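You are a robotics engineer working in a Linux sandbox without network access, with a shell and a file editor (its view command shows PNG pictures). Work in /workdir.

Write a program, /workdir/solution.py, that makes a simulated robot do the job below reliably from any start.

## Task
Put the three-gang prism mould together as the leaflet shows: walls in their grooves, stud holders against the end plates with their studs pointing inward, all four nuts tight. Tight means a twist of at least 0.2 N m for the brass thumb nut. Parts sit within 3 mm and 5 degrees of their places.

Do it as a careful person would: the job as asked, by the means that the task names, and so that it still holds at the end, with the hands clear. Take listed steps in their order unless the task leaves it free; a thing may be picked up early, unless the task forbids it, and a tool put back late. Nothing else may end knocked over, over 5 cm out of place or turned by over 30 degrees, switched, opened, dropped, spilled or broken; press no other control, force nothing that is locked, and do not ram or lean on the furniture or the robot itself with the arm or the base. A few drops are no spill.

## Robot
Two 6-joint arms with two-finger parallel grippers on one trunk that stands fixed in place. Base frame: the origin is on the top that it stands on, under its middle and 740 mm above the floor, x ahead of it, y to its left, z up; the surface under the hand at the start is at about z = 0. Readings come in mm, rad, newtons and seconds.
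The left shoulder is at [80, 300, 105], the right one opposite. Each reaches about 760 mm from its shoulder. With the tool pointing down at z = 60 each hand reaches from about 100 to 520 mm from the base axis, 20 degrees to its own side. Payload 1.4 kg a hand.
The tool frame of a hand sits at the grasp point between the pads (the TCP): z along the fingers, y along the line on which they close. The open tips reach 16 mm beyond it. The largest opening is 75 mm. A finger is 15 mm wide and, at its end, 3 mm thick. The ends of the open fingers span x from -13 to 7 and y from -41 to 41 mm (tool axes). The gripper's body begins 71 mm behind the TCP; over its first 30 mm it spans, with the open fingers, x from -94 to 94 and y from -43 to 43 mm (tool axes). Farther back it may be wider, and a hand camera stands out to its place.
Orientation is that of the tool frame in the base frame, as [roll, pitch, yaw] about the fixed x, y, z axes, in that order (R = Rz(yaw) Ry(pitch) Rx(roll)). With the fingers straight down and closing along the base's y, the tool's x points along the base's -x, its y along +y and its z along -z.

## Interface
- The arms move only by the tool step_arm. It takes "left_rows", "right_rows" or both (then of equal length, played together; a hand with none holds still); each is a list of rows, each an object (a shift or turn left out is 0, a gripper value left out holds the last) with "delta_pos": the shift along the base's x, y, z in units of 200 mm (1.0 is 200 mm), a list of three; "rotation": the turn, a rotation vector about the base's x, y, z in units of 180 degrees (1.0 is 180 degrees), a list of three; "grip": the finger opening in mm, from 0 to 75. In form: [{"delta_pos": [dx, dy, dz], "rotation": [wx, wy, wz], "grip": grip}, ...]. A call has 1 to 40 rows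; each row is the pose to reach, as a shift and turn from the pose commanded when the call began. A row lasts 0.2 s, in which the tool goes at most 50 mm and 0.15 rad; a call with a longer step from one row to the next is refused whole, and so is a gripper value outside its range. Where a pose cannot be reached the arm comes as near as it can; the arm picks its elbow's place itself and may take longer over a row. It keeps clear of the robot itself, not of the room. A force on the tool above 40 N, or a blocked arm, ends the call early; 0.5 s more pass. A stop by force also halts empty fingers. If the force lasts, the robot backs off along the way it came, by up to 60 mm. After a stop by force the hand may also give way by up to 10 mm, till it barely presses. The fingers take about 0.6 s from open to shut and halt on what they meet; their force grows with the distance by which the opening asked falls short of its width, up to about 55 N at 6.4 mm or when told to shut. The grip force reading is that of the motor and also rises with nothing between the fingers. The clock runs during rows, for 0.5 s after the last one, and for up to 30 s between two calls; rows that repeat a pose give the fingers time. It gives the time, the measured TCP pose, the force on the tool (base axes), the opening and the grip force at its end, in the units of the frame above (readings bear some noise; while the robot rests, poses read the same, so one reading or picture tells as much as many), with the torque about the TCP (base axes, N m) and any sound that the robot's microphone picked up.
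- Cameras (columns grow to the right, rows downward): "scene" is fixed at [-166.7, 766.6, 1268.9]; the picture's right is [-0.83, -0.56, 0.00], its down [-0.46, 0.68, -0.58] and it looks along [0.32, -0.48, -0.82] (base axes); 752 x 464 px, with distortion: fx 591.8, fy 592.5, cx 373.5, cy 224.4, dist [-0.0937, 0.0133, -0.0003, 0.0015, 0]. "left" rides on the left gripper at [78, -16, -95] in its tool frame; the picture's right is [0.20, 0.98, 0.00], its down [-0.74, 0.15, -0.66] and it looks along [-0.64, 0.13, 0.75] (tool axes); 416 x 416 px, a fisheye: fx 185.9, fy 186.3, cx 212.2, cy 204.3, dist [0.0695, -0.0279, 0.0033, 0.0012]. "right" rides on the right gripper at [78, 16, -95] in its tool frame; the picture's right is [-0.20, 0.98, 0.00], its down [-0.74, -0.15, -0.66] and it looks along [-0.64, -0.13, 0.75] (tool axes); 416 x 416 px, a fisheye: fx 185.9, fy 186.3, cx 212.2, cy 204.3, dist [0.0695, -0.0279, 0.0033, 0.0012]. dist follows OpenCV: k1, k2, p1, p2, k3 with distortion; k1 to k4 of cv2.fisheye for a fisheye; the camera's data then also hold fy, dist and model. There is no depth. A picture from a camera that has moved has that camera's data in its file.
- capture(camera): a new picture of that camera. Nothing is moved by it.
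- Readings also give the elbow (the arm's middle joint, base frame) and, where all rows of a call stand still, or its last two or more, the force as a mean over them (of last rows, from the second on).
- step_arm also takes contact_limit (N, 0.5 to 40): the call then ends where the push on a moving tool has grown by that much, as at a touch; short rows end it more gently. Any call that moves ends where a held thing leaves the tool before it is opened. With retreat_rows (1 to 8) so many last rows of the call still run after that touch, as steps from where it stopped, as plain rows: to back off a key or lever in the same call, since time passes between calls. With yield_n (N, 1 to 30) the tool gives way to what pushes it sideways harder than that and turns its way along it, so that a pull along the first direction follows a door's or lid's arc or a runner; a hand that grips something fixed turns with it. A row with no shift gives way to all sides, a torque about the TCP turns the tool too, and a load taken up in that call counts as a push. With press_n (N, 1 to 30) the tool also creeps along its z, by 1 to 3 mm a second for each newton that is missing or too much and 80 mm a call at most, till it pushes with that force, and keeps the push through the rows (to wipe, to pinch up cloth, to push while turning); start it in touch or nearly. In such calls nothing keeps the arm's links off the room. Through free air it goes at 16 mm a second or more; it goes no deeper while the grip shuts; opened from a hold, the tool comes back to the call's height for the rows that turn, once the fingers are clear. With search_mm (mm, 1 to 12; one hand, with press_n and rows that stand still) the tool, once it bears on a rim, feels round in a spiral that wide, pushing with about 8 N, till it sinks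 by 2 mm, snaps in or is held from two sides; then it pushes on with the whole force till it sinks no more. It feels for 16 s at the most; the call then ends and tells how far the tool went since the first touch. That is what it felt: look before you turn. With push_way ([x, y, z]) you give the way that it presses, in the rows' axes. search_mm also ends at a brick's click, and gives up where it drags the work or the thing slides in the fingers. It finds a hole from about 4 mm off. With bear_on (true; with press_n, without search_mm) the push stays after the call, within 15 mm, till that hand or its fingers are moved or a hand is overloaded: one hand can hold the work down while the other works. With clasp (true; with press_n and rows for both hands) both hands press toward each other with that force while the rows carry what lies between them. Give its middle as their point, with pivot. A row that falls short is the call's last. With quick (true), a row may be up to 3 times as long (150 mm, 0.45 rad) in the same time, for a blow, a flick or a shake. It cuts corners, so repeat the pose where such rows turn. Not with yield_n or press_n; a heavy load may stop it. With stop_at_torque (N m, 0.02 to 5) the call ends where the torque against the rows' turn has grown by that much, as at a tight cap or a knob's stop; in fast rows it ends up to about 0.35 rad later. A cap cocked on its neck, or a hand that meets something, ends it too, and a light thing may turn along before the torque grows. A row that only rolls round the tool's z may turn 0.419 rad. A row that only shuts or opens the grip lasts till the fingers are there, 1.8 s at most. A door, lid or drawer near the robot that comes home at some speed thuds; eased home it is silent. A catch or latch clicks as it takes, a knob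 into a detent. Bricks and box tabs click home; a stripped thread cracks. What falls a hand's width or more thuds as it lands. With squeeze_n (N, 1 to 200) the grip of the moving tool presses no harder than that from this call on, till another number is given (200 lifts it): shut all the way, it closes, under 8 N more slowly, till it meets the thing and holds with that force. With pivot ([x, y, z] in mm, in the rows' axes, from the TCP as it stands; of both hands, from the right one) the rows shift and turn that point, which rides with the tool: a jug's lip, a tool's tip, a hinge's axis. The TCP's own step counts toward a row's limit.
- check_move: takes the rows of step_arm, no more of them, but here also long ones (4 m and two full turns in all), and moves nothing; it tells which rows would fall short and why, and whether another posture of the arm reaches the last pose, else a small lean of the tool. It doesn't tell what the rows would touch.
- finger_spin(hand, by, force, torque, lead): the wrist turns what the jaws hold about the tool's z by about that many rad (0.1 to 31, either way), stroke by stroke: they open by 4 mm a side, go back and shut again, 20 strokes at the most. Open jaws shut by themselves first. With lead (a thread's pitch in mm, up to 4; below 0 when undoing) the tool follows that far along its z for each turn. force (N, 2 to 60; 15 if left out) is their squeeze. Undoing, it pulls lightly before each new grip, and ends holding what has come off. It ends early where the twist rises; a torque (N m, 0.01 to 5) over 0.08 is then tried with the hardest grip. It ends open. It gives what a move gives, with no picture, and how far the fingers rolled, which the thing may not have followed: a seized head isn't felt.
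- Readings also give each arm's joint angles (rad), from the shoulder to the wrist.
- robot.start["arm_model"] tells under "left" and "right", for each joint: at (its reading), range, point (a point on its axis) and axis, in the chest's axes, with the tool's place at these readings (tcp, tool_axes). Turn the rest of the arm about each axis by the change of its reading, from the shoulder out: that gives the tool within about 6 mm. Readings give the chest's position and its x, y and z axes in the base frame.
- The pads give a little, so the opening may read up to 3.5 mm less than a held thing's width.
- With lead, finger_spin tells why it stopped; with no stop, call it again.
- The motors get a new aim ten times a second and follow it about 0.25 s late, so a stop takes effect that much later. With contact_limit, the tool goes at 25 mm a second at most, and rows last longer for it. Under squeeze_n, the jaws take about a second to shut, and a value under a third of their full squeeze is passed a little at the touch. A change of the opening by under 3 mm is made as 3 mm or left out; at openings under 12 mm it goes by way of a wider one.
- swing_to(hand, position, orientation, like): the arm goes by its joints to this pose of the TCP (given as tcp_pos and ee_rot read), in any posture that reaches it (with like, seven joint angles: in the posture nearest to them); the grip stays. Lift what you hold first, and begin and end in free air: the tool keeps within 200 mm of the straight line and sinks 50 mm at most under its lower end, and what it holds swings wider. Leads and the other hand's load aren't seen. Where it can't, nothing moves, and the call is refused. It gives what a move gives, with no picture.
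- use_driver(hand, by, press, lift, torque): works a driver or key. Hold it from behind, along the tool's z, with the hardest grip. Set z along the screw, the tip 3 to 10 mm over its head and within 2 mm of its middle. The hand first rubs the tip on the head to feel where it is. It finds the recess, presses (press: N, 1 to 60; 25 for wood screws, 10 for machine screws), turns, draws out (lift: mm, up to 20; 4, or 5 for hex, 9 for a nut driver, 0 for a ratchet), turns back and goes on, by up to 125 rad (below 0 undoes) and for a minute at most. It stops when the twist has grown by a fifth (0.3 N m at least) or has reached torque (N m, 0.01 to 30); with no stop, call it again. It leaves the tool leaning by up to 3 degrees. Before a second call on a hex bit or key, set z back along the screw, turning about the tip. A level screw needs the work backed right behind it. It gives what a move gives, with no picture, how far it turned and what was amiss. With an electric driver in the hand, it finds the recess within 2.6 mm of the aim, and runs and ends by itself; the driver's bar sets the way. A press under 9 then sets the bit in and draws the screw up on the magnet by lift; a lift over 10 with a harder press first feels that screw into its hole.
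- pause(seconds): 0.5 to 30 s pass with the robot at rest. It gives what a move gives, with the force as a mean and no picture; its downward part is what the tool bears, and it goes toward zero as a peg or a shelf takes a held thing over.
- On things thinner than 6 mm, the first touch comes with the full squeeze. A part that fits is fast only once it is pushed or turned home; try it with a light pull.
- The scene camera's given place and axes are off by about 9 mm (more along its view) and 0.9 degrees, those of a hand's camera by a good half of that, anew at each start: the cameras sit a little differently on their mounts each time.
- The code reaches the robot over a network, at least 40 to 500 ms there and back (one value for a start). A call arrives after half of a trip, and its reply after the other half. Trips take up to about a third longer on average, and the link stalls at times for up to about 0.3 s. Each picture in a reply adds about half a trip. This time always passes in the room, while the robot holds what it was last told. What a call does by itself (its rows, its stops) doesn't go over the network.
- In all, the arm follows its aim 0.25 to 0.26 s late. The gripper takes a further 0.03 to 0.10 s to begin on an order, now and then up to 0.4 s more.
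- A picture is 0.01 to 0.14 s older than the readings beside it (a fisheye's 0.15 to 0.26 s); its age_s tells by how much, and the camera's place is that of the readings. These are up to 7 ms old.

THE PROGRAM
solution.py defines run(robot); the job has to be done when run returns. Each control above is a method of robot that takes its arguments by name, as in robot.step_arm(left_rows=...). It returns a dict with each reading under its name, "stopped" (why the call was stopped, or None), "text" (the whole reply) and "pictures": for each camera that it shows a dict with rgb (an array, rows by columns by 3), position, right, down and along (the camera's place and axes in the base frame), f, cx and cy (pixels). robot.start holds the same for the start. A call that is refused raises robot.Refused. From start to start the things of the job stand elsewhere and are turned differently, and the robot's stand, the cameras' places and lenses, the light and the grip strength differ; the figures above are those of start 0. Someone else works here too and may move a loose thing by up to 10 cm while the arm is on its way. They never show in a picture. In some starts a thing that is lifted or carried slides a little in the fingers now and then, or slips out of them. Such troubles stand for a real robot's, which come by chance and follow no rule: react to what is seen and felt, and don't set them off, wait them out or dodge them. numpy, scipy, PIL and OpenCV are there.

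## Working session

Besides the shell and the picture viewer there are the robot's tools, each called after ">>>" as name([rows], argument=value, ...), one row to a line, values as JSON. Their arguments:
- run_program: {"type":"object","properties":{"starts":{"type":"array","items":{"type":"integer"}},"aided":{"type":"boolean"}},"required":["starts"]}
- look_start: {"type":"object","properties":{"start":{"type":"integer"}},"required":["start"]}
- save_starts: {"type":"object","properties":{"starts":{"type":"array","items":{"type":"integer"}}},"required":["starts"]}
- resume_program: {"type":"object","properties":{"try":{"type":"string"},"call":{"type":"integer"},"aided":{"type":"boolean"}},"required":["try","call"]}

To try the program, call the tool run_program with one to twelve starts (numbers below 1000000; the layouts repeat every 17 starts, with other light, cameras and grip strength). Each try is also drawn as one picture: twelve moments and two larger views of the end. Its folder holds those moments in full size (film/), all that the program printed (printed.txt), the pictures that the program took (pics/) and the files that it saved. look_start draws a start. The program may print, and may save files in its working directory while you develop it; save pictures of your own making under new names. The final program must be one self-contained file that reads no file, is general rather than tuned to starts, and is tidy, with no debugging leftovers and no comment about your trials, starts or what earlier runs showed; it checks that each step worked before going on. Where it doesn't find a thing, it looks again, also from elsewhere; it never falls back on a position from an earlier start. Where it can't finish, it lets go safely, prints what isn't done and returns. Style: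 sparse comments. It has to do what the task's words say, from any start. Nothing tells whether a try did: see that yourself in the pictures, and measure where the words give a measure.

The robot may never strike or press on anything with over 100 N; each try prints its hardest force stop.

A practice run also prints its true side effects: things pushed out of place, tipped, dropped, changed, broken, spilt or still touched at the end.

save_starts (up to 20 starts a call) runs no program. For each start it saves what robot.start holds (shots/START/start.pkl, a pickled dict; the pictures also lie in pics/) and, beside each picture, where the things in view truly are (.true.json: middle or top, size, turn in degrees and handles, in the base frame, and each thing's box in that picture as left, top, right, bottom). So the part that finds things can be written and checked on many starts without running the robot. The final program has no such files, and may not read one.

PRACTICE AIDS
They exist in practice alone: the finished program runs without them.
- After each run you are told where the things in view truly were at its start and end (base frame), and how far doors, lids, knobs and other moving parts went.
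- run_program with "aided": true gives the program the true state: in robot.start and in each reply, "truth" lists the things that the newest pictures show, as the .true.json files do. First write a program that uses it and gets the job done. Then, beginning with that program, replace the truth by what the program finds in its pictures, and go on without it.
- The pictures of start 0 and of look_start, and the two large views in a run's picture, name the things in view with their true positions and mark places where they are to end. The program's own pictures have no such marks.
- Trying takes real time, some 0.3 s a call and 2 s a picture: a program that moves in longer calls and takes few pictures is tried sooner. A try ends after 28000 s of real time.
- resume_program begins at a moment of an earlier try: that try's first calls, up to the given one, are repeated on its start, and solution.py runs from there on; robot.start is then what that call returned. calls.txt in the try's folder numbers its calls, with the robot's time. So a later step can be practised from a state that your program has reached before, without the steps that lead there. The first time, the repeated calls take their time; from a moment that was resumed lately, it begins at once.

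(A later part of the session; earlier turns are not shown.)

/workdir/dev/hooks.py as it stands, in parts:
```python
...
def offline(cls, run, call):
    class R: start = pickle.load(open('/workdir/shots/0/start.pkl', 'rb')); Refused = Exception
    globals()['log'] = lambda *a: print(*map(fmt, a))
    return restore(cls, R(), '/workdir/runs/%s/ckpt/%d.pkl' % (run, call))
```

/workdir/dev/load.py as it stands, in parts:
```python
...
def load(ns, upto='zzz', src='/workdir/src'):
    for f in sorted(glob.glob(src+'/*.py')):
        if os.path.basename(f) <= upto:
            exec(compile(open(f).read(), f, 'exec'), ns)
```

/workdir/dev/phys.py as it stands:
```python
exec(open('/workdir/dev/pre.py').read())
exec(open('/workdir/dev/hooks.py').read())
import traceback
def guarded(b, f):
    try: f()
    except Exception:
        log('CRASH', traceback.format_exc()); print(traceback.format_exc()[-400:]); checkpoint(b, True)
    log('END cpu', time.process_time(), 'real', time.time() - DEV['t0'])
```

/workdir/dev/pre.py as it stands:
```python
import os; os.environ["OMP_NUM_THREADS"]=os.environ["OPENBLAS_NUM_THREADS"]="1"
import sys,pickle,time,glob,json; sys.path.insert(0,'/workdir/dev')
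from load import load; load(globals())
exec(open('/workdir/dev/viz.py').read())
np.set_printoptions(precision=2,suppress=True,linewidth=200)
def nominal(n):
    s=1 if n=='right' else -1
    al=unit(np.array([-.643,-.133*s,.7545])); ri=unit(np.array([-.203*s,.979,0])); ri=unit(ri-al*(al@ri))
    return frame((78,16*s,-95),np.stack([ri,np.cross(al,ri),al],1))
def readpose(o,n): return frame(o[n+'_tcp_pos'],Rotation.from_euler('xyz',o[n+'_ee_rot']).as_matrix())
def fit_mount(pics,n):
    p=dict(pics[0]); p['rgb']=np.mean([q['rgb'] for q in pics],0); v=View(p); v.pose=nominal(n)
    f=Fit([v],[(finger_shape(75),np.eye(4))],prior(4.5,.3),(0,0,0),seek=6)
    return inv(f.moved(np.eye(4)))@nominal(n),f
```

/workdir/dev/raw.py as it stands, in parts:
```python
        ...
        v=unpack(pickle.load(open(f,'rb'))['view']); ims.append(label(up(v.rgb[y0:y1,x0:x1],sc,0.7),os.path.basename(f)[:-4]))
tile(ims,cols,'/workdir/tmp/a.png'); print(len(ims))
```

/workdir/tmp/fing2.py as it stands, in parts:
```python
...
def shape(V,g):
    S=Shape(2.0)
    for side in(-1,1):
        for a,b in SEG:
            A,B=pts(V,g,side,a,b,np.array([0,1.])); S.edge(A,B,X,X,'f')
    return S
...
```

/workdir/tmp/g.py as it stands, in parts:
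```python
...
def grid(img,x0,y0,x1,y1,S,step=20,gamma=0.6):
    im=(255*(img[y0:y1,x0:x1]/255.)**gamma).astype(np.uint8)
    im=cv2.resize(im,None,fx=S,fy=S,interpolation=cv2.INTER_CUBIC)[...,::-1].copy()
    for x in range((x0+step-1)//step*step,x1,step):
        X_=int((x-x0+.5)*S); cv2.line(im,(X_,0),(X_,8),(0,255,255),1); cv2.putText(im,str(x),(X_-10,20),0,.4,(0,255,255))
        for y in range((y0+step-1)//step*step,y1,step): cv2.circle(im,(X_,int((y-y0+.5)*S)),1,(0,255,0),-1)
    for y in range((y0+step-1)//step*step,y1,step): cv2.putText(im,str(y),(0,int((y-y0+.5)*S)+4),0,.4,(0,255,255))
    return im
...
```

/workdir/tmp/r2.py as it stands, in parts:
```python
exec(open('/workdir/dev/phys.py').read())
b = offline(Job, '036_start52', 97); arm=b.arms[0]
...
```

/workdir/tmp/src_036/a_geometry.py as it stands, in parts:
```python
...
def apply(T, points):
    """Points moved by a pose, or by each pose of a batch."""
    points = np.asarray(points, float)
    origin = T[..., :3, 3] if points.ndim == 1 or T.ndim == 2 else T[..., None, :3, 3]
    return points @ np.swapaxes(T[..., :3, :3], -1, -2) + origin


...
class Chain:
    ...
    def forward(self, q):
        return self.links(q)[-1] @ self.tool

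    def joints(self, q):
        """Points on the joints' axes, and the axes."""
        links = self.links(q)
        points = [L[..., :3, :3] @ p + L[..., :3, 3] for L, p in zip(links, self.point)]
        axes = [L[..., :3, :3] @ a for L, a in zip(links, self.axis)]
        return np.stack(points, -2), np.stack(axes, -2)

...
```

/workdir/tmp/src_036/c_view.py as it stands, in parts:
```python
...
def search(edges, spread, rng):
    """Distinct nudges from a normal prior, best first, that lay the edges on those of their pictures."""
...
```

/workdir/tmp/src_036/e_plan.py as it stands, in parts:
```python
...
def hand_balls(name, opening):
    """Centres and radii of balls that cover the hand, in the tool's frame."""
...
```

>>> run_program(starts=[50,52])

```text
start 50: the program ran to its end; ended at 153 s after 1365 calls; force stops 0; side effects: none; picture: runs/037_start50/film.png
truly, at the start (base frame, mm): studded base plate middle [379.0, -35.0, 34.0], turned -85.0 degrees; grooved end plate middle [150.0, 479.0, 20.0], turned -137.0 degrees; grooved end plate middle [343.0, 395.0, 20.0], turned 109.0 degrees; mould wall middle [206.0, 256.0, 20.0], turned -85.0 degrees; mould wall middle [302.0, 229.0, 20.0], turned -77.0 degrees; mould wall middle [358.0, 240.0, 20.0], turned -89.0 degrees; mould wall middle [492.0, 314.0, 20.0], turned -16.0 degrees; brass stud holder middle [268.0, -239.0, 28.0], turned -86.0 degrees; brass stud holder middle [272.0, -299.0, 28.0], turned -86.0 degrees; brass stud holder middle [277.0, -358.0, 28.0], turned -86.0 degrees; brass stud holder middle [339.0, -219.0, 28.0], turned 94.0 degrees; brass stud holder middle [343.0, -279.0, 28.0], turned 94.0 degrees; brass stud holder middle [347.0, -338.0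, 28.0], turned 94.0 degrees; blue clamp bar middle [516.0, -392.0, 5.0], turned 122.0 degrees; blue clamp bar middle [82.0, -424.0, 5.0], turned 100.0 degrees; brass thumb nut middle [64.0, 105.0, 8.0], turned 67.0 degrees
truly, at the end (base frame, mm): studded base plate middle [379.0, -35.0, 34.0], turned -85.0 degrees; grooved end plate middle [150.0, 479.0, 20.0], turned -137.0 degrees; grooved end plate middle [343.0, 395.0, 20.0], turned 109.0 degrees; mould wall middle [206.0, 256.0, 20.0], turned -85.0 degrees; mould wall middle [302.0, 229.0, 20.0], turned -77.0 degrees; mould wall middle [358.0, 240.0, 20.0], turned -89.0 degrees; mould wall middle [492.0, 314.0, 20.0], turned -16.0 degrees; brass stud holder middle [268.0, -239.0, 28.0], turned -86.0 degrees; brass stud holder middle [272.0, -299.0, 28.0], turned -86.0 degrees; brass stud holder middle [277.0, -358.0, 28.0], turned -86.0 degrees; brass stud holder middle [339.0, -219.0, 28.0], turned 94.0 degrees; brass stud holder middle [343.0, -279.0, 28.0], turned 94.0 degrees; brass stud holder middle [347.0, -338.0, 28.0], turned 94.0 degrees; blue clamp bar middle [516.0, -392.0, 5.0], turned 122.0 degrees; blue clamp bar middle [82.0, -424.0, 5.0], turned 100.0 degrees; brass thumb nut middle [194.0, 74.0, 8.0], turned -127.0 degrees
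{'stopped': None, 'text': 'every row is in reach', 'every row is in reach': ''}
{'stopped': None, 'text': 'every row is in reach', 'every row is in reach': ''}
{'stopped': None, 'text': 'every row is in reach', 'every row is in reach': ''}
1361

start 52: the program ran to its end; ended at 251 s after 711 calls; force stops 0; side effects: none; picture: runs/037_start52/film.png
truly, at the start (base frame, mm): studded base plate middle [401.0, 137.0, 34.0], turned -139.0 degrees; grooved end plate middle [713.0, 519.0, 20.0], turned 61.0 degrees; grooved end plate middle [693.0, 444.0, 20.0], turned 49.0 degrees; mould wall middle [492.0, 458.0, 20.0], turned -155.0 degrees; mould wall middle [546.0, 399.0, 20.0], turned -136.0 degrees; mould wall middle [567.0, 313.0, 20.0], turned -132.0 degrees; mould wall middle [715.0, 258.0, 20.0], turned 168.0 degrees; brass stud holder middle [137.0, 232.0, 20.0], turned 159.0 degrees; brass stud holder middle [149.0, 12.0, 28.0], turned -139.0 degrees; brass stud holder middle [104.0, -28.0, 28.0], turned -139.0 degrees; brass stud holder middle [253.0, 6.0, 28.0], turned 41.0 degrees; brass stud holder middle [207.0, -33.0, 28.0], turned 41.0 degrees; brass stud holder middle [162.0, -72.0, 28.0], turned 41.0 degrees; blue clamp bar middle [189.0, -180.0, 5.0], turned 141.0 degrees; blue clamp bar middle [-41.0, -87.0, 5.0], turned 45.0 degrees; brass thumb nut middle [345.0, 411.0, 8.0], turned 59.0 degrees
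truly, at the end (base frame, mm): studded base plate middle [401.0, 137.0, 34.0], turned -139.0 degrees; grooved end plate middle [713.0, 519.0, 20.0], turned 61.0 degrees; grooved end plate middle [693.0, 444.0, 20.0], turned 49.0 degrees; mould wall middle [492.0, 458.0, 20.0], turned -155.0 degrees; mould wall middle [546.0, 399.0, 20.0], turned -136.0 degrees; mould wall middle [567.0, 313.0, 20.0], turned -132.0 degrees; mould wall middle [715.0, 258.0, 20.0], turned 168.0 degrees; brass stud holder middle [137.0, 232.0, 20.0], turned 159.0 degrees; brass stud holder middle [149.0, 12.0, 28.0], turned -139.0 degrees; brass stud holder middle [104.0, -28.0, 28.0], turned -139.0 degrees; brass stud holder middle [253.0, 6.0, 28.0], turned 41.0 degrees; brass stud holder middle [207.0, -33.0, 28.0], turned 41.0 degrees; brass stud holder middle [162.0, -72.0, 28.0], turned 41.0 degrees; blue clamp bar middle [189.0, -180.0, 5.0], turned 141.0 degrees; blue clamp bar middle [-41.0, -87.0, 5.0], turned 45.0 degrees; brass thumb nut middle [345.0, 411.0, 8.0], turned 59.0 degrees
{'stopped': None, 'text': 'every row is in reach', 'every row is in reach': ''}
{'stopped': None, 'text': 'every row is in reach', 'every row is in reach': ''}
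{'stopped': None, 'text': 'every row is in reach', 'every row is in reach': ''}
707
```

```bash
cd /workdir; cat > tmp/p1.py <<'EOF'
exec(open('/workdir/dev/phys.py').read())
import collections
out=sum([pickle.load(open('runs/037_start%d/probe.pkl'%s,'rb'))['out'] for s in (50,52)],[])
c=collections.Counter(re.sub(r'[\d.]+','#',o[3])[:230] for o in out)
for k,v in c.most_common(14): print(v,k)
for lo,hi in ((-10,0),(0,5),(5,10),(10,15),(15,20),(20,25),(25,29.5),(29.5,99)):
    s=[o for o in out if lo<=o[2]<hi]; print(lo,hi,len(s),np.mean(['every row' not in o[3] for o in s]).round(2))
print([o[3] for o in out if 'every row' not in o[3]][:3])
EOF
python3 tmp/p1.py
```

```text
1593 every row is in reach
34 right hand would fall short: row #, # (row #: the arm would meet the robot's body; short by # mm and # rad; no clear posture reaches the last pose from here)
31 left hand would fall short: row #, # (row #: the arm would meet the robot's body; short by # mm and # rad; no clear posture reaches the last pose from here)
21 right hand would fall short: row # (row #: the arm would meet the robot's body; short by # mm and # rad; no clear posture reaches the last pose from here)
20 left hand would fall short: row # (row #: the arm would meet the robot's body; short by # mm and # rad; no clear posture reaches the last pose from here)
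18 left hand would fall short: row #, #, # (row #: the arm would meet the robot's body; short by # mm and # rad; no clear posture reaches the last pose from here)
17 right hand would fall short: row #, #, # (row #: the arm would meet the robot's body; short by # mm and # rad; no clear posture reaches the last pose from here)
16 left hand would fall short: row # (row #: the arm would meet the robot's body; short by # mm and # rad; no clear posture reaches the last pose from here; it does with the tool turned by [#, #, #] rad about the base axes)
15 left hand would fall short: row # (row #: the arm would meet the robot's body; short by # mm and # rad; no clear posture reaches the last pose from here; it does with the tool turned by [-#, #, #] rad about the base axes)
12 right hand would fall short: row # (row #: the arm would meet the robot's body; short by # mm and # rad; no clear posture reaches the last pose from here; it does with the tool turned by [#, #, -#] rad about the base axes)
11 right hand would fall short: row # (row #: the arm would meet the robot's body; short by # mm and # rad; no clear posture reaches the last pose from here; it does with the tool turned by [#, #, #] rad about the base axes)
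11 left hand would fall short: row #, # (row #: the arm would meet the robot's body; short by # mm and # rad; another posture of the arm reaches the last pose)
11 left hand would fall short: row # (row #: the arm would meet the robot's body; short by # mm and # rad; no clear posture reaches the last pose from here; it does with the tool turned by [-#, -#, #] rad about the base axes)
10 right hand would fall short: row # (row #: the arm would meet the robot's body; short by # mm and # rad; no clear posture reaches the last pose from here; it does with the tool turned by [#, -#, #] rad about the base axes)
-10 0 356 0.61
0 5 204 0.44
5 10 169 0.34
10 15 165 0.24
15 20 155 0.16
20 25 146 0.12
25 29.5 122 0.09
29.5 99 751 0.02
["right hand would fall short: row 9 (row 9: the arm would meet the robot's body; short by 4.0 mm and 0.087 rad; no clear posture reaches the last pose from here; it does with the tool turned by [0.192, 0.157, -0.035] rad about the base axes)", "left hand would fall short: row 7, 8, 9 (row 7: the arm would meet the robot's body; short by 10.0 mm and 0.105 rad; no clear posture reaches the last pose from here)", "right hand would fall short: row 9 (row 9: the arm would meet the robot's body; short by 9.0 mm and 0.07 rad; no clear posture reaches the last pose from here; it does with the tool turned by [0.227, -0.14, 0.0] rad about the base axes)"]
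```

```bash
cd /workdir; cat > tmp/p2.py <<'EOF'
exec(open('/workdir/dev/phys.py').read())
from scipy.optimize import minimize
out=sum([pickle.load(open('runs/037_start%d/probe.pkl'%s,'rb'))['out'] for s in (50,52)],[])
b=offline(Job,'036_start52',97)
rows=[]
for n,q,mine,t in out:
    arm=b.arms[n=='right']; arm.error=np.zeros(13)
    m=re.search(r'short: row ([\d, ]+) \(',t); bad=[int(x) for x in m.group(1).split(',')] if m else []
    if bad and (9 not in bad or len(bad)>4 or 'body' not in t): continue
    T=arm.chain.forward(q); P=arm.chain.joints(q)[0]
    rows.append((T,P,arm.side,bool(bad),mine,q))
T=np.array([r[0] for r in rows]);P=np.array([r[1] for r in rows]);side=np.array([r[2] for r in rows]);y=np.array([r[3] for r in rows]);mine=np.array([r[4] for r in rows]);Q=np.array([r[5] for r in rows])
pickle.dump((T,P,side,y,mine,Q),open('tmp/probe.pkl','wb'))
foot=np.linalg.norm((T[:,:3,3]-P[:,0])[:,:2],axis=1); mast=np.linalg.norm(T[:,:2,3],axis=1)
def seg(p,a,b):
    t=np.clip(np.sum((p-a[:,None])*(b-a)[:,None],-1)/np.sum((b-a)**2,-1)[:,None],0,1); return np.linalg.norm(p-a[:,None]-t[...,None]*(b-a)[:,None],axis=-1)
pts=dict(tcp=(0,0,0),f40=(0,0,-40),g80=(0,0,-80),r80=(-44,0,-80),r94=(-90,0,-75),w155=(-44,0,-155),w205=(-44,0,-205),cam=(78,0,-95))
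H=apply(T,np.array(list(pts.values()),float)); H[:,-1]+=T[:,:3,1]*(-16*side)[:,None]
H=np.concatenate([H,P[:,3:5]],1); names=list(pts)+['j4','j5']
D=dict(col=seg(H,P[:,0]*(1,1,0),P[:,0]*(1,1,0)+120*Z),upper=seg(H,P[:,1],P[:,2]),mast=seg(H,0*P[:,0],0*P[:,0]+900*Z))
print(len(y),y.sum())
for k,d in D.items():
    print(k,[ (n, int(d[~y,i].min()), int(np.percentile(d[~y,i],1))) for i,n in enumerate(names)])
sel=y&(mine>15)
for i in np.flatnonzero(sel)[:45]: print(int(mine[i]),int(foot[i]),int(mast[i]),(Q[i]/DEG).astype(int),[(k,names[(d[i]-d[~y].min(0)).argmin()],int((d[i]-d[~y].min(0)).min())) for k,d in D.items()])
EOF
python3 tmp/p2.py
```

```text
2057 464
col [('tcp', 72, 101), ('f40', 74, 112), ('g80', 86, 117), ('r80', 124, 132), ('r94', 107, 134), ('w155', 108, 127), ('w205', 113, 127), ('cam', 66, 85), ('j4', 118, 134), ('j5', 147, 165)]
upper [('tcp', 53, 96), ('f40', 60, 99), ('g80', 73, 103), ('r80', 105, 118), ('r94', 93, 120), ('w155', 91, 113), ('w205', 103, 121), ('cam', 58, 69), ('j4', 111, 126), ('j5', 131, 154)]
mast [('tcp', 73, 91), ('f40', 78, 105), ('g80', 88, 112), ('r80', 96, 115), ('r94', 54, 83), ('w155', 110, 119), ('w205', 101, 116), ('cam', 63, 76), ('j4', 101, 119), ('j5', 75, 95)]
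30 139 443 [-82 -14 132  69  84 -49] [('col', 'r80', 54), ('upper', 'cam', 50), ('mast', 'cam', 333)]
20 136 441 [ -97  -12  134   77   64 -103] [('col', 'r80', 33), ('upper', 'r80', 36), ('mast', 'w155', 365)]
21 148 453 [-90  26 115  84 100  75] [('col', 'tcp', 75), ('upper', 'r80', 86), ('mast', 'tcp', 379)]
25 285 119 [126  16 102  63  87 -22] [('col', 'cam', 149), ('upper', 'cam', 115), ('mast', 'g80', 28)]
16 320 89 [125  24  88  71 108   8] [('col', 'cam', 185), ('upper', 'cam', 126), ('mast', 'tcp', 16)]
30 486 223 [128  36  46  76  95 -73] [('col', 'r80', 364), ('upper', 'j4', 140), ('mast', 'cam', 75)]
30 423 151 [132  31  87  47 129 -18] [('col', 'cam', 250), ('upper', 'j4', 140), ('mast', 'cam', 43)]
20 152 163 [105 -27 147  58  92 -91] [('col', 'r80', 18), ('upper', 'r80', 17), ('mast', 'j5', 50)]
30 104 203 [ 68 -10 130  82  88  50] [('col', 'r80', 31), ('upper', 'r80', 33), ('mast', 'j4', 68)]
18 152 160 [ 74  -8 145  53  63  34] [('col', 'r80', 45), ('upper', 'r80', 46), ('mast', 'r80', 50)]
16 144 172 [ 56 -30 141  68  81  80] [('col', 'r80', 13), ('upper', 'r80', 15), ('mast', 'cam', 56)]
28 145 445 [-73 -25 138  65 100 -49] [('col', 'r80', 36), ('upper', 'r80', 38), ('mast', 'cam', 326)]
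15 94 342 [ 16 -20 132  82  89 -47] [('col', 'r80', 19), ('upper', 'tcp', 23), ('mast', 'w155', 221)]
30 424 225 [129  14  67  63  90  30] [('col', 'cam', 299), ('upper', 'j4', 140), ('mast', 'j4', 51)]
26 211 315 [165 -34 159  21  69 -42] [('col', 'j4', 35), ('upper', 'j4', 30), ('mast', 'w205', 160)]
28 325 152 [126  25 100  55  94  38] [('col', 'cam', 221), ('upper', 'j4', 140), ('mast', 'w155', 46)]
30 165 146 [ 72 -25 146  52  86  66] [('col', 'r80', 41), ('upper', 'r80', 40), ('mast', 'g80', 69)]
17 460 182 [75 53 48 75 64 21] [('col', 'cam', 325), ('upper', 'j4', 140), ('mast', 'cam', 52)]
23 357 195 [130  35  72  81  70 -48] [('col', 'cam', 245), ('upper', 'j4', 140), ('mast', 'cam', 40)]
20 114 235 [ 74   4 130  77  87 -59] [('col', 'tcp', 41), ('upper', 'r80', 45), ('mast', 'j4', 36)]
30 374 178 [130  32  68  77  91   0] [('col', 'cam', 236), ('upper', 'cam', 128), ('mast', 'g80', 91)]
15 92 341 [-23   3 134  83  64 -99] [('col', 'tcp', 20), ('upper', 'r80', 22), ('mast', 'tcp', 268)]
16 292 224 [124  26 105  64  64  53] [('col', 'r80', 193), ('upper', 'j4', 140), ('mast', 'w205', 22)]
16 96 396 [-127  -13  136   76   85   39] [('col', 'r80', 20), ('upper', 'r80', 21), ('mast', 'tcp', 322)]
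21 292 145 [125  16  95  70  85   9] [('col', 'cam', 168), ('upper', 'cam', 116), ('mast', 'w155', 29)]
25 148 158 [119 -27 144  61 122  72] [('col', 'r80', 32), ('upper', 'r80', 35), ('mast', 'r80', 53)]
30 492 256 [134  49  40  80  97 -65] [('col', 'r80', 373), ('upper', 'j4', 140), ('mast', 'cam', 114)]
20 148 158 [111 -33 148  54  90 -57] [('col', 'r80', 27), ('upper', 'r80', 27), ('mast', 'w155', 62)]
18 459 186 [ 124   40   59   80   95 -113] [('col', 'r94', 315), ('upper', 'j4', 140), ('mast', 'w155', 90)]
25 139 175 [130   0 139  72 111 -68] [('col', 'r80', 22), ('upper', 'r80', 22), ('mast', 'j4', 55)]
23 392 162 [ 141    8  130   10  117 -103] [('col', 'j4', 164), ('upper', 'j4', 113), ('mast', 'cam', 33)]
19 152 457 [-82 -21 143  59  94  80] [('col', 'r80', 34), ('upper', 'r80', 33), ('mast', 'w155', 356)]
30 387 167 [ 132   22  103   50   90 -105] [('col', 'r80', 242), ('upper', 'j4', 140), ('mast', 'cam', 61)]
22 165 144 [ 105  -30  150   55   72 -111] [('col', 'r80', 19), ('upper', 'r80', 18), ('mast', 'j5', 57)]
17 113 214 [128 -15 137  67  96  31] [('col', 'cam', 35), ('upper', 'cam', 32), ('mast', 'w155', 58)]
16 147 453 [-79   7 125  77 103  91] [('col', 'r80', 68), ('upper', 'r80', 65), ('mast', 'tcp', 380)]
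20 109 415 [ -81  -22  134   84   75 -104] [('col', 'r80', 8), ('upper', 'r80', 14), ('mast', 'r80', 334)]
21 146 165 [107 -18 140  68 119 102] [('col', 'r80', 29), ('upper', 'r80', 30), ('mast', 'j4', 32)]
18 108 398 [-68 -19 136  73  79  22] [('col', 'r80', 28), ('upper', 'r80', 30), ('mast', 'cam', 287)]
18 183 170 [121  -3 146  63 128 -91] [('col', 'r94', 13), ('upper', 'r94', 20), ('mast', 'j4', 36)]
28 120 192 [ 70   2 128  77  90  50] [('col', 'tcp', 48), ('upper', 'r80', 54), ('mast', 'w155', 53)]
25 144 446 [-103  -10  132   74   68  -90] [('col', 'r80', 48), ('upper', 'r80', 50), ('mast', 'cam', 361)]
30 478 236 [ 129   41   72   60   86 -108] [('col', 'r80', 332), ('upper', 'j4', 140), ('mast', 'w155', 120)]
30 466 246 [129  37  68  67  74 -96] [('col', 'r80', 328), ('upper', 'j4', 140), ('mast', 'w205', 113)]
18 117 411 [-140  -15  138   70   80   46] [('col', 'r80', 25), ('upper', 'r80', 25), ('mast', 'w155', 303)]
```

```bash
cd /workdir; cat > tmp/p3.py <<'EOF'
exec(open('/workdir/dev/phys.py').read())
from scipy.optimize import minimize
T,P,side,y,mine,Q=pickle.load(open('tmp/probe.pkl','rb'))
foot=np.linalg.norm((T[:,:3,3]-P[:,0])[:,:2],axis=1)
own=foot<230; own&=np.linalg.norm(T[:,:2,3],axis=1)>190
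print(own.sum(), y[own].sum())
import matplotlib; matplotlib.use('Agg'); import matplotlib.pyplot as plt
f,ax=plt.subplots(1,2,figsize=(16,8))
for a,sel in zip(ax,(T[:,2,3]<40,T[:,2,3]>=40)):
    sel=sel&(mine>5)
    a.scatter(T[sel,0,3],(T[:,1,3]*side)[sel],c=np.where(y[sel],'r','g'),s=4+mine[sel]); a.set_aspect(1); a.grid()
plt.tight_layout(); plt.savefig('tmp/a.png',dpi=70)
EOF
python3 tmp/p3.py 2>&1 | tail -3
```

```text
    import matplotlib; matplotlib.use('Agg'); import matplotlib.pyplot as plt
    ^^^^^^^^^^^^^^^^^
ModuleNotFoundError: No module named 'matplotlib'
```

```bash
cd /workdir; cat > tmp/p3.py <<'EOF'
exec(open('/workdir/dev/phys.py').read())
T,P,side,y,mine,Q=pickle.load(open('tmp/probe.pkl','rb'))
ims=[]
for sel in (T[:,2,3]<40,T[:,2,3]>=40):
    im=np.full((850,620,3),255,np.uint8); px=lambda x,y:(int(x+280),int(580-y))
    cv2.rectangle(im,px(22,198),px(98,402),(0,0,0),1); cv2.circle(im,px(0,0),45,(0,0,0),1)
    for i in np.flatnonzero(sel&(mine>5)): cv2.circle(im,px(T[i,0,3],T[i,1,3]*side[i]),int(2+mine[i]/8),(0,0,255) if y[i] else (0,170,0),-1)
    ims.append(im)
cv2.imwrite('tmp/a.png',np.hstack(ims))
EOF
python3 tmp/p3.py 2>&1 | tail -3
```

```text
(no output)
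```

View /workdir/tmp/a.png

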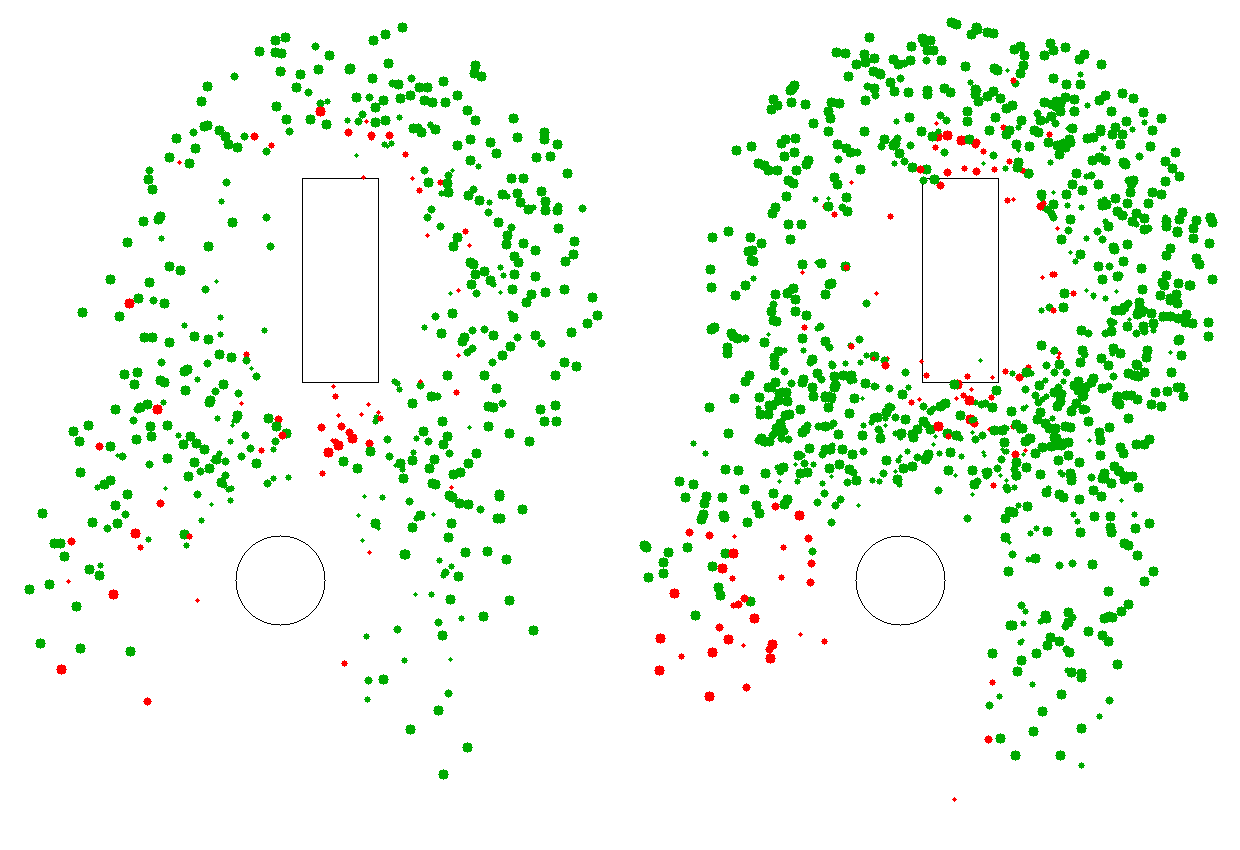

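```bash
cd /workdir; cat > tmp/p4.py <<'EOF'
exec(open('/workdir/dev/phys.py').read())
from scipy.optimize import minimize
T,P,side,y,mine,Q=pickle.load(open('tmp/probe.pkl','rb'))
foot=np.linalg.norm((T[:,:3,3]-P[:,0])[:,:2],axis=1)
own=(foot<260)&(np.linalg.norm(T[:,:2,3],axis=1)>140)&(mine>0)
T,P,side,y,mine=[a[own] for a in (T,P,side,y,mine)]
print(len(y),y.sum())
for opening in (75,40):
    B=np.array([hand_balls('left' if s>0 else 'right',opening) for s in side]); C=np.einsum('nij,nkj->nki',T[:,:3,:3],B[...,:3])+T[:,None,:3,3]-(P[:,0]*(1,1,0))[:,None]; R=B[...,3]
    def dist(p):
        out=[]
        for lo,hi in (((p[0],-p[2],-50),(p[1],p[2],p[3])),((p[4],-p[6],-50),(p[5],p[6],p[7]))):
            d=np.maximum(np.array(lo)-C,C-np.array(hi)); out.append((np.linalg.norm(np.maximum(d,0),axis=-1)+np.minimum(d.max(-1),0)-R).min(1))
        return np.min(out,0)-p[8]
    loss=lambda p:(np.logaddexp(0,np.where(y,1,-1)*np.clip(dist(p),-15,15)/3)*np.where(y,2,1)).sum()
    p0=np.array([-38,38,102,60,-40,50,45,150,10.])
    r=minimize(loss,p0,method='Powell',options=dict(maxfev=700,xtol=0.5)); d=dist(r.x)
    print(opening,r.x.round(),r.fun,'missed',(y&(d>0)).sum(),np.sort(d[y&(d>0)]).round(),'false',(~y&(d<0)).sum(),np.sort(d[~y&(d<0)]).round()[:20])
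EOF
python3 tmp/p4.py
```

```text
1317 185
75 [-15.  12.  88.  32. -35.  31.  33. 102.  29.] 232.16903142757337 missed 22 [  0.   0.   0.   0.   0.   1.   1.   1.   1.   1.   2.   2.   3.   4.   4.   5.   6.   7.  11.  12.  16. 107.] false 46 [-22. -14. -12. -11. -10. -10.  -9.  -8.  -8.  -8.  -8.  -8.  -7.  -6.  -6.  -6.  -5.  -5.  -5.  -4.]
40 [-23.  11.  97.  43. -37.  39.  35. 113.  29.] 319.5852869520461 missed 32 [  0.   0.   0.   1.   1.   1.   1.   1.   1.   1.   2.   2.   2.   2.   2.   3.   3.   3.   3.   3.   4.   5.   5.   5.   5.   6.   6.   6.   8.   9.   9. 109.] false 63 [-24. -22. -20. -19. -18. -18. -17. -17. -15. -15. -15. -14. -13. -13. -13. -12. -11.  -9.  -8.  -8.]
```

```bash
cd /workdir; cat > tmp/p5.py <<'EOF'
exec(open('/workdir/dev/phys.py').read())
from scipy.optimize import minimize
T,P,side,y,mine,Q=pickle.load(open('tmp/probe.pkl','rb'))
foot=np.linalg.norm((T[:,:3,3]-P[:,0])[:,:2],axis=1)
own=(foot>215)&(np.linalg.norm(T[:,:2,3],axis=1)<265)
T,P,side,y,mine=[a[own] for a in (T,P,side,y,mine)]
print(len(y),y.sum())
B=np.array([hand_balls('left' if s>0 else 'right',75) for s in side]); C=np.einsum('nij,nkj->nki',T[:,:3,:3],B[...,:3])+T[:,None,:3,3]; R=B[...,3]
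bones=np.concatenate([np.linspace(P[:,i],P[:,i+1],8,axis=1) for i in (1,2,3)],1)
C=np.concatenate([C,bones],1); R=np.c_[R,np.full(bones.shape[:2],40.)]
def dist(p):
    out=[]
    for a,b,r in ((np.array([p[0],0,0]),np.array([p[1],0,p[2]]),p[3]),(np.array([p[4],0,p[5]]),np.array([p[6],0,900]),p[7])):
        t=np.clip((C-a)@(b-a)/((b-a)@(b-a)),0,1); out.append((np.linalg.norm(C-a-t[...,None]*(b-a),axis=-1)-R-r).min(1))
    return np.min(out,0)
loss=lambda p:(np.logaddexp(0,np.where(y,1,-1)*np.clip(dist(p),-40,40)/5)*np.where(y,2,1)).sum()
for p0 in ([0,0,100,50,0,100,-200,45.],[0,0,100,50,-100,300,-100,45.],[0,0,100,50,-150,200,-150,45.]):
    r=minimize(loss,np.array(p0,float),method='Powell',options=dict(maxfev=900,xtol=0.5)); d=dist(r.x)
    print(r.x.round(),r.fun,'missed',(y&(d>0)).sum(),np.sort(d[y&(d>0)]).round(),'false',(~y&(d<0)).sum(),np.sort(d[~y&(d<0)]).round()[:20])
EOF
python3 tmp/p5.py; python3 -c "
from PIL import Image
import glob
f=sorted(glob.glob('/workdir/runs/037_start50/film/*'));print(f[:3]); im=Image.open(f[-1]); print(im.size); im.crop((0,0,420,330)).resize((1260,990)).save('/workdir/tmp/a.png')"
```

```text
544 110
[   5.   -6.  123.   49.  -34.   93. -487.    4.] 358.3894300072866 missed 28 [ 0.  1.  2.  2.  3.  6.  7.  8.  8.  9. 10. 10. 13. 13. 13. 21. 31. 32. 46. 46. 50. 56. 61. 69. 76. 85. 88. 93.] false 35 [-48. -41. -37. -25. -24. -17. -16. -16. -14. -14. -13. -12. -12. -11. -10. -10.  -9.  -9.  -8.  -7.]
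[  -9.    2.  326.   46. -126.  314.   61.   32.] 287.2661853339626 missed 26 [ 0.  2.  2.  2.  2.  4.  4.  5.  6.  7.  9.  9.  9. 10. 10. 11. 14. 15. 16. 17. 18. 37. 44. 44. 55. 75.] false 48 [-34. -32. -25. -16. -13. -13. -13. -13. -13. -11. -11. -11. -10. -10. -10.  -8.  -8.  -8.  -7.  -7.]
[  -9.   39. 1633.   46. -125.  313.   48.   32.] 287.5614639754274 missed 26 [ 1.  2.  2.  2.  3.  4.  4.  4.  6.  7.  8.  9. 10. 11. 11. 12. 14. 16. 16. 17. 18. 37. 44. 44. 55. 76.] false 46 [-34. -32. -24. -15. -13. -13. -13. -13. -13. -11. -11. -11. -11. -10. -10.  -9.  -8.  -8.  -7.  -6.]
['/workdir/runs/037_start50/film/00_0s.png', '/workdir/runs/037_start50/film/01_17s.png', '/workdir/runs/037_start50/film/02_28s.png']
(640, 400)
```

View /workdir/tmp/a.png

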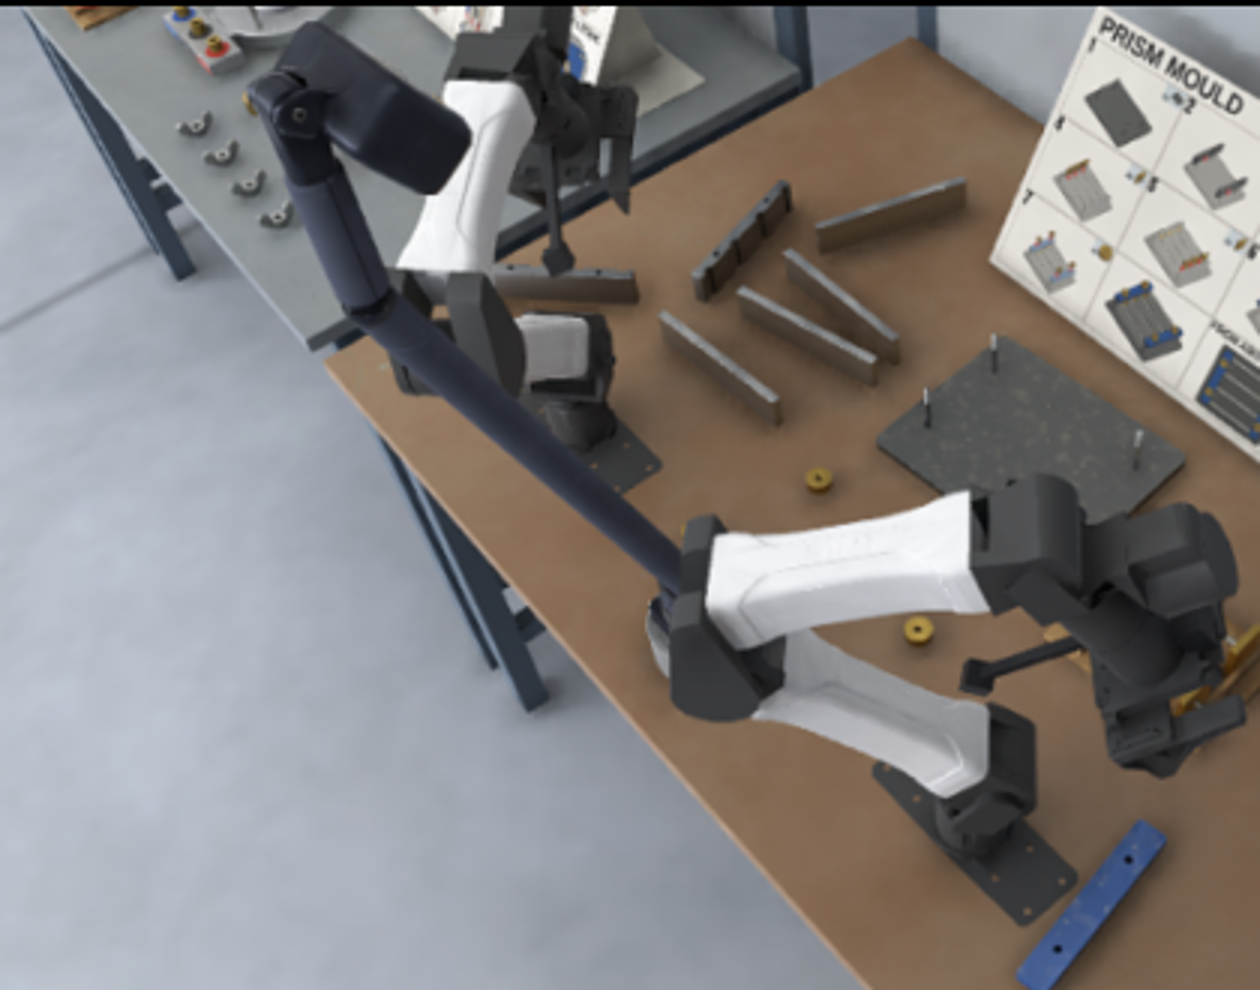

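```bash
cd /workdir; ls; wc -l src/*.py; cat dev/full.sh; cat dev/res.sh
```

```text
dev
pics
runs
shots
solution.py
src
start0
tmp
   169 src/a_geometry.py
   179 src/b_shapes.py
   308 src/c_view.py
   149 src/cc_hunt.py
   211 src/d_arm.py
   136 src/e_plan.py
   228 src/f_bench.py
   329 src/fa_survey.py
   347 src/g_handle.py
   405 src/h_job.py
  2461 total
#!/bin/bash
cat > /workdir/solution.py <<EOF
exec(open('/workdir/dev/phys.py').read())
def run(robot):
    remember(robot); b = Job(Spy(robot))
    guarded(b, b.work)
EOF
#!/bin/bash
# res.sh run call [python statement]
cat > /workdir/solution.py <<EOF
exec(open('/workdir/dev/phys.py').read())
def run(robot):
    b = resume(Job, robot, '$1', $2)
    guarded(b, lambda: ${3:-b.assemble()})
EOF
```

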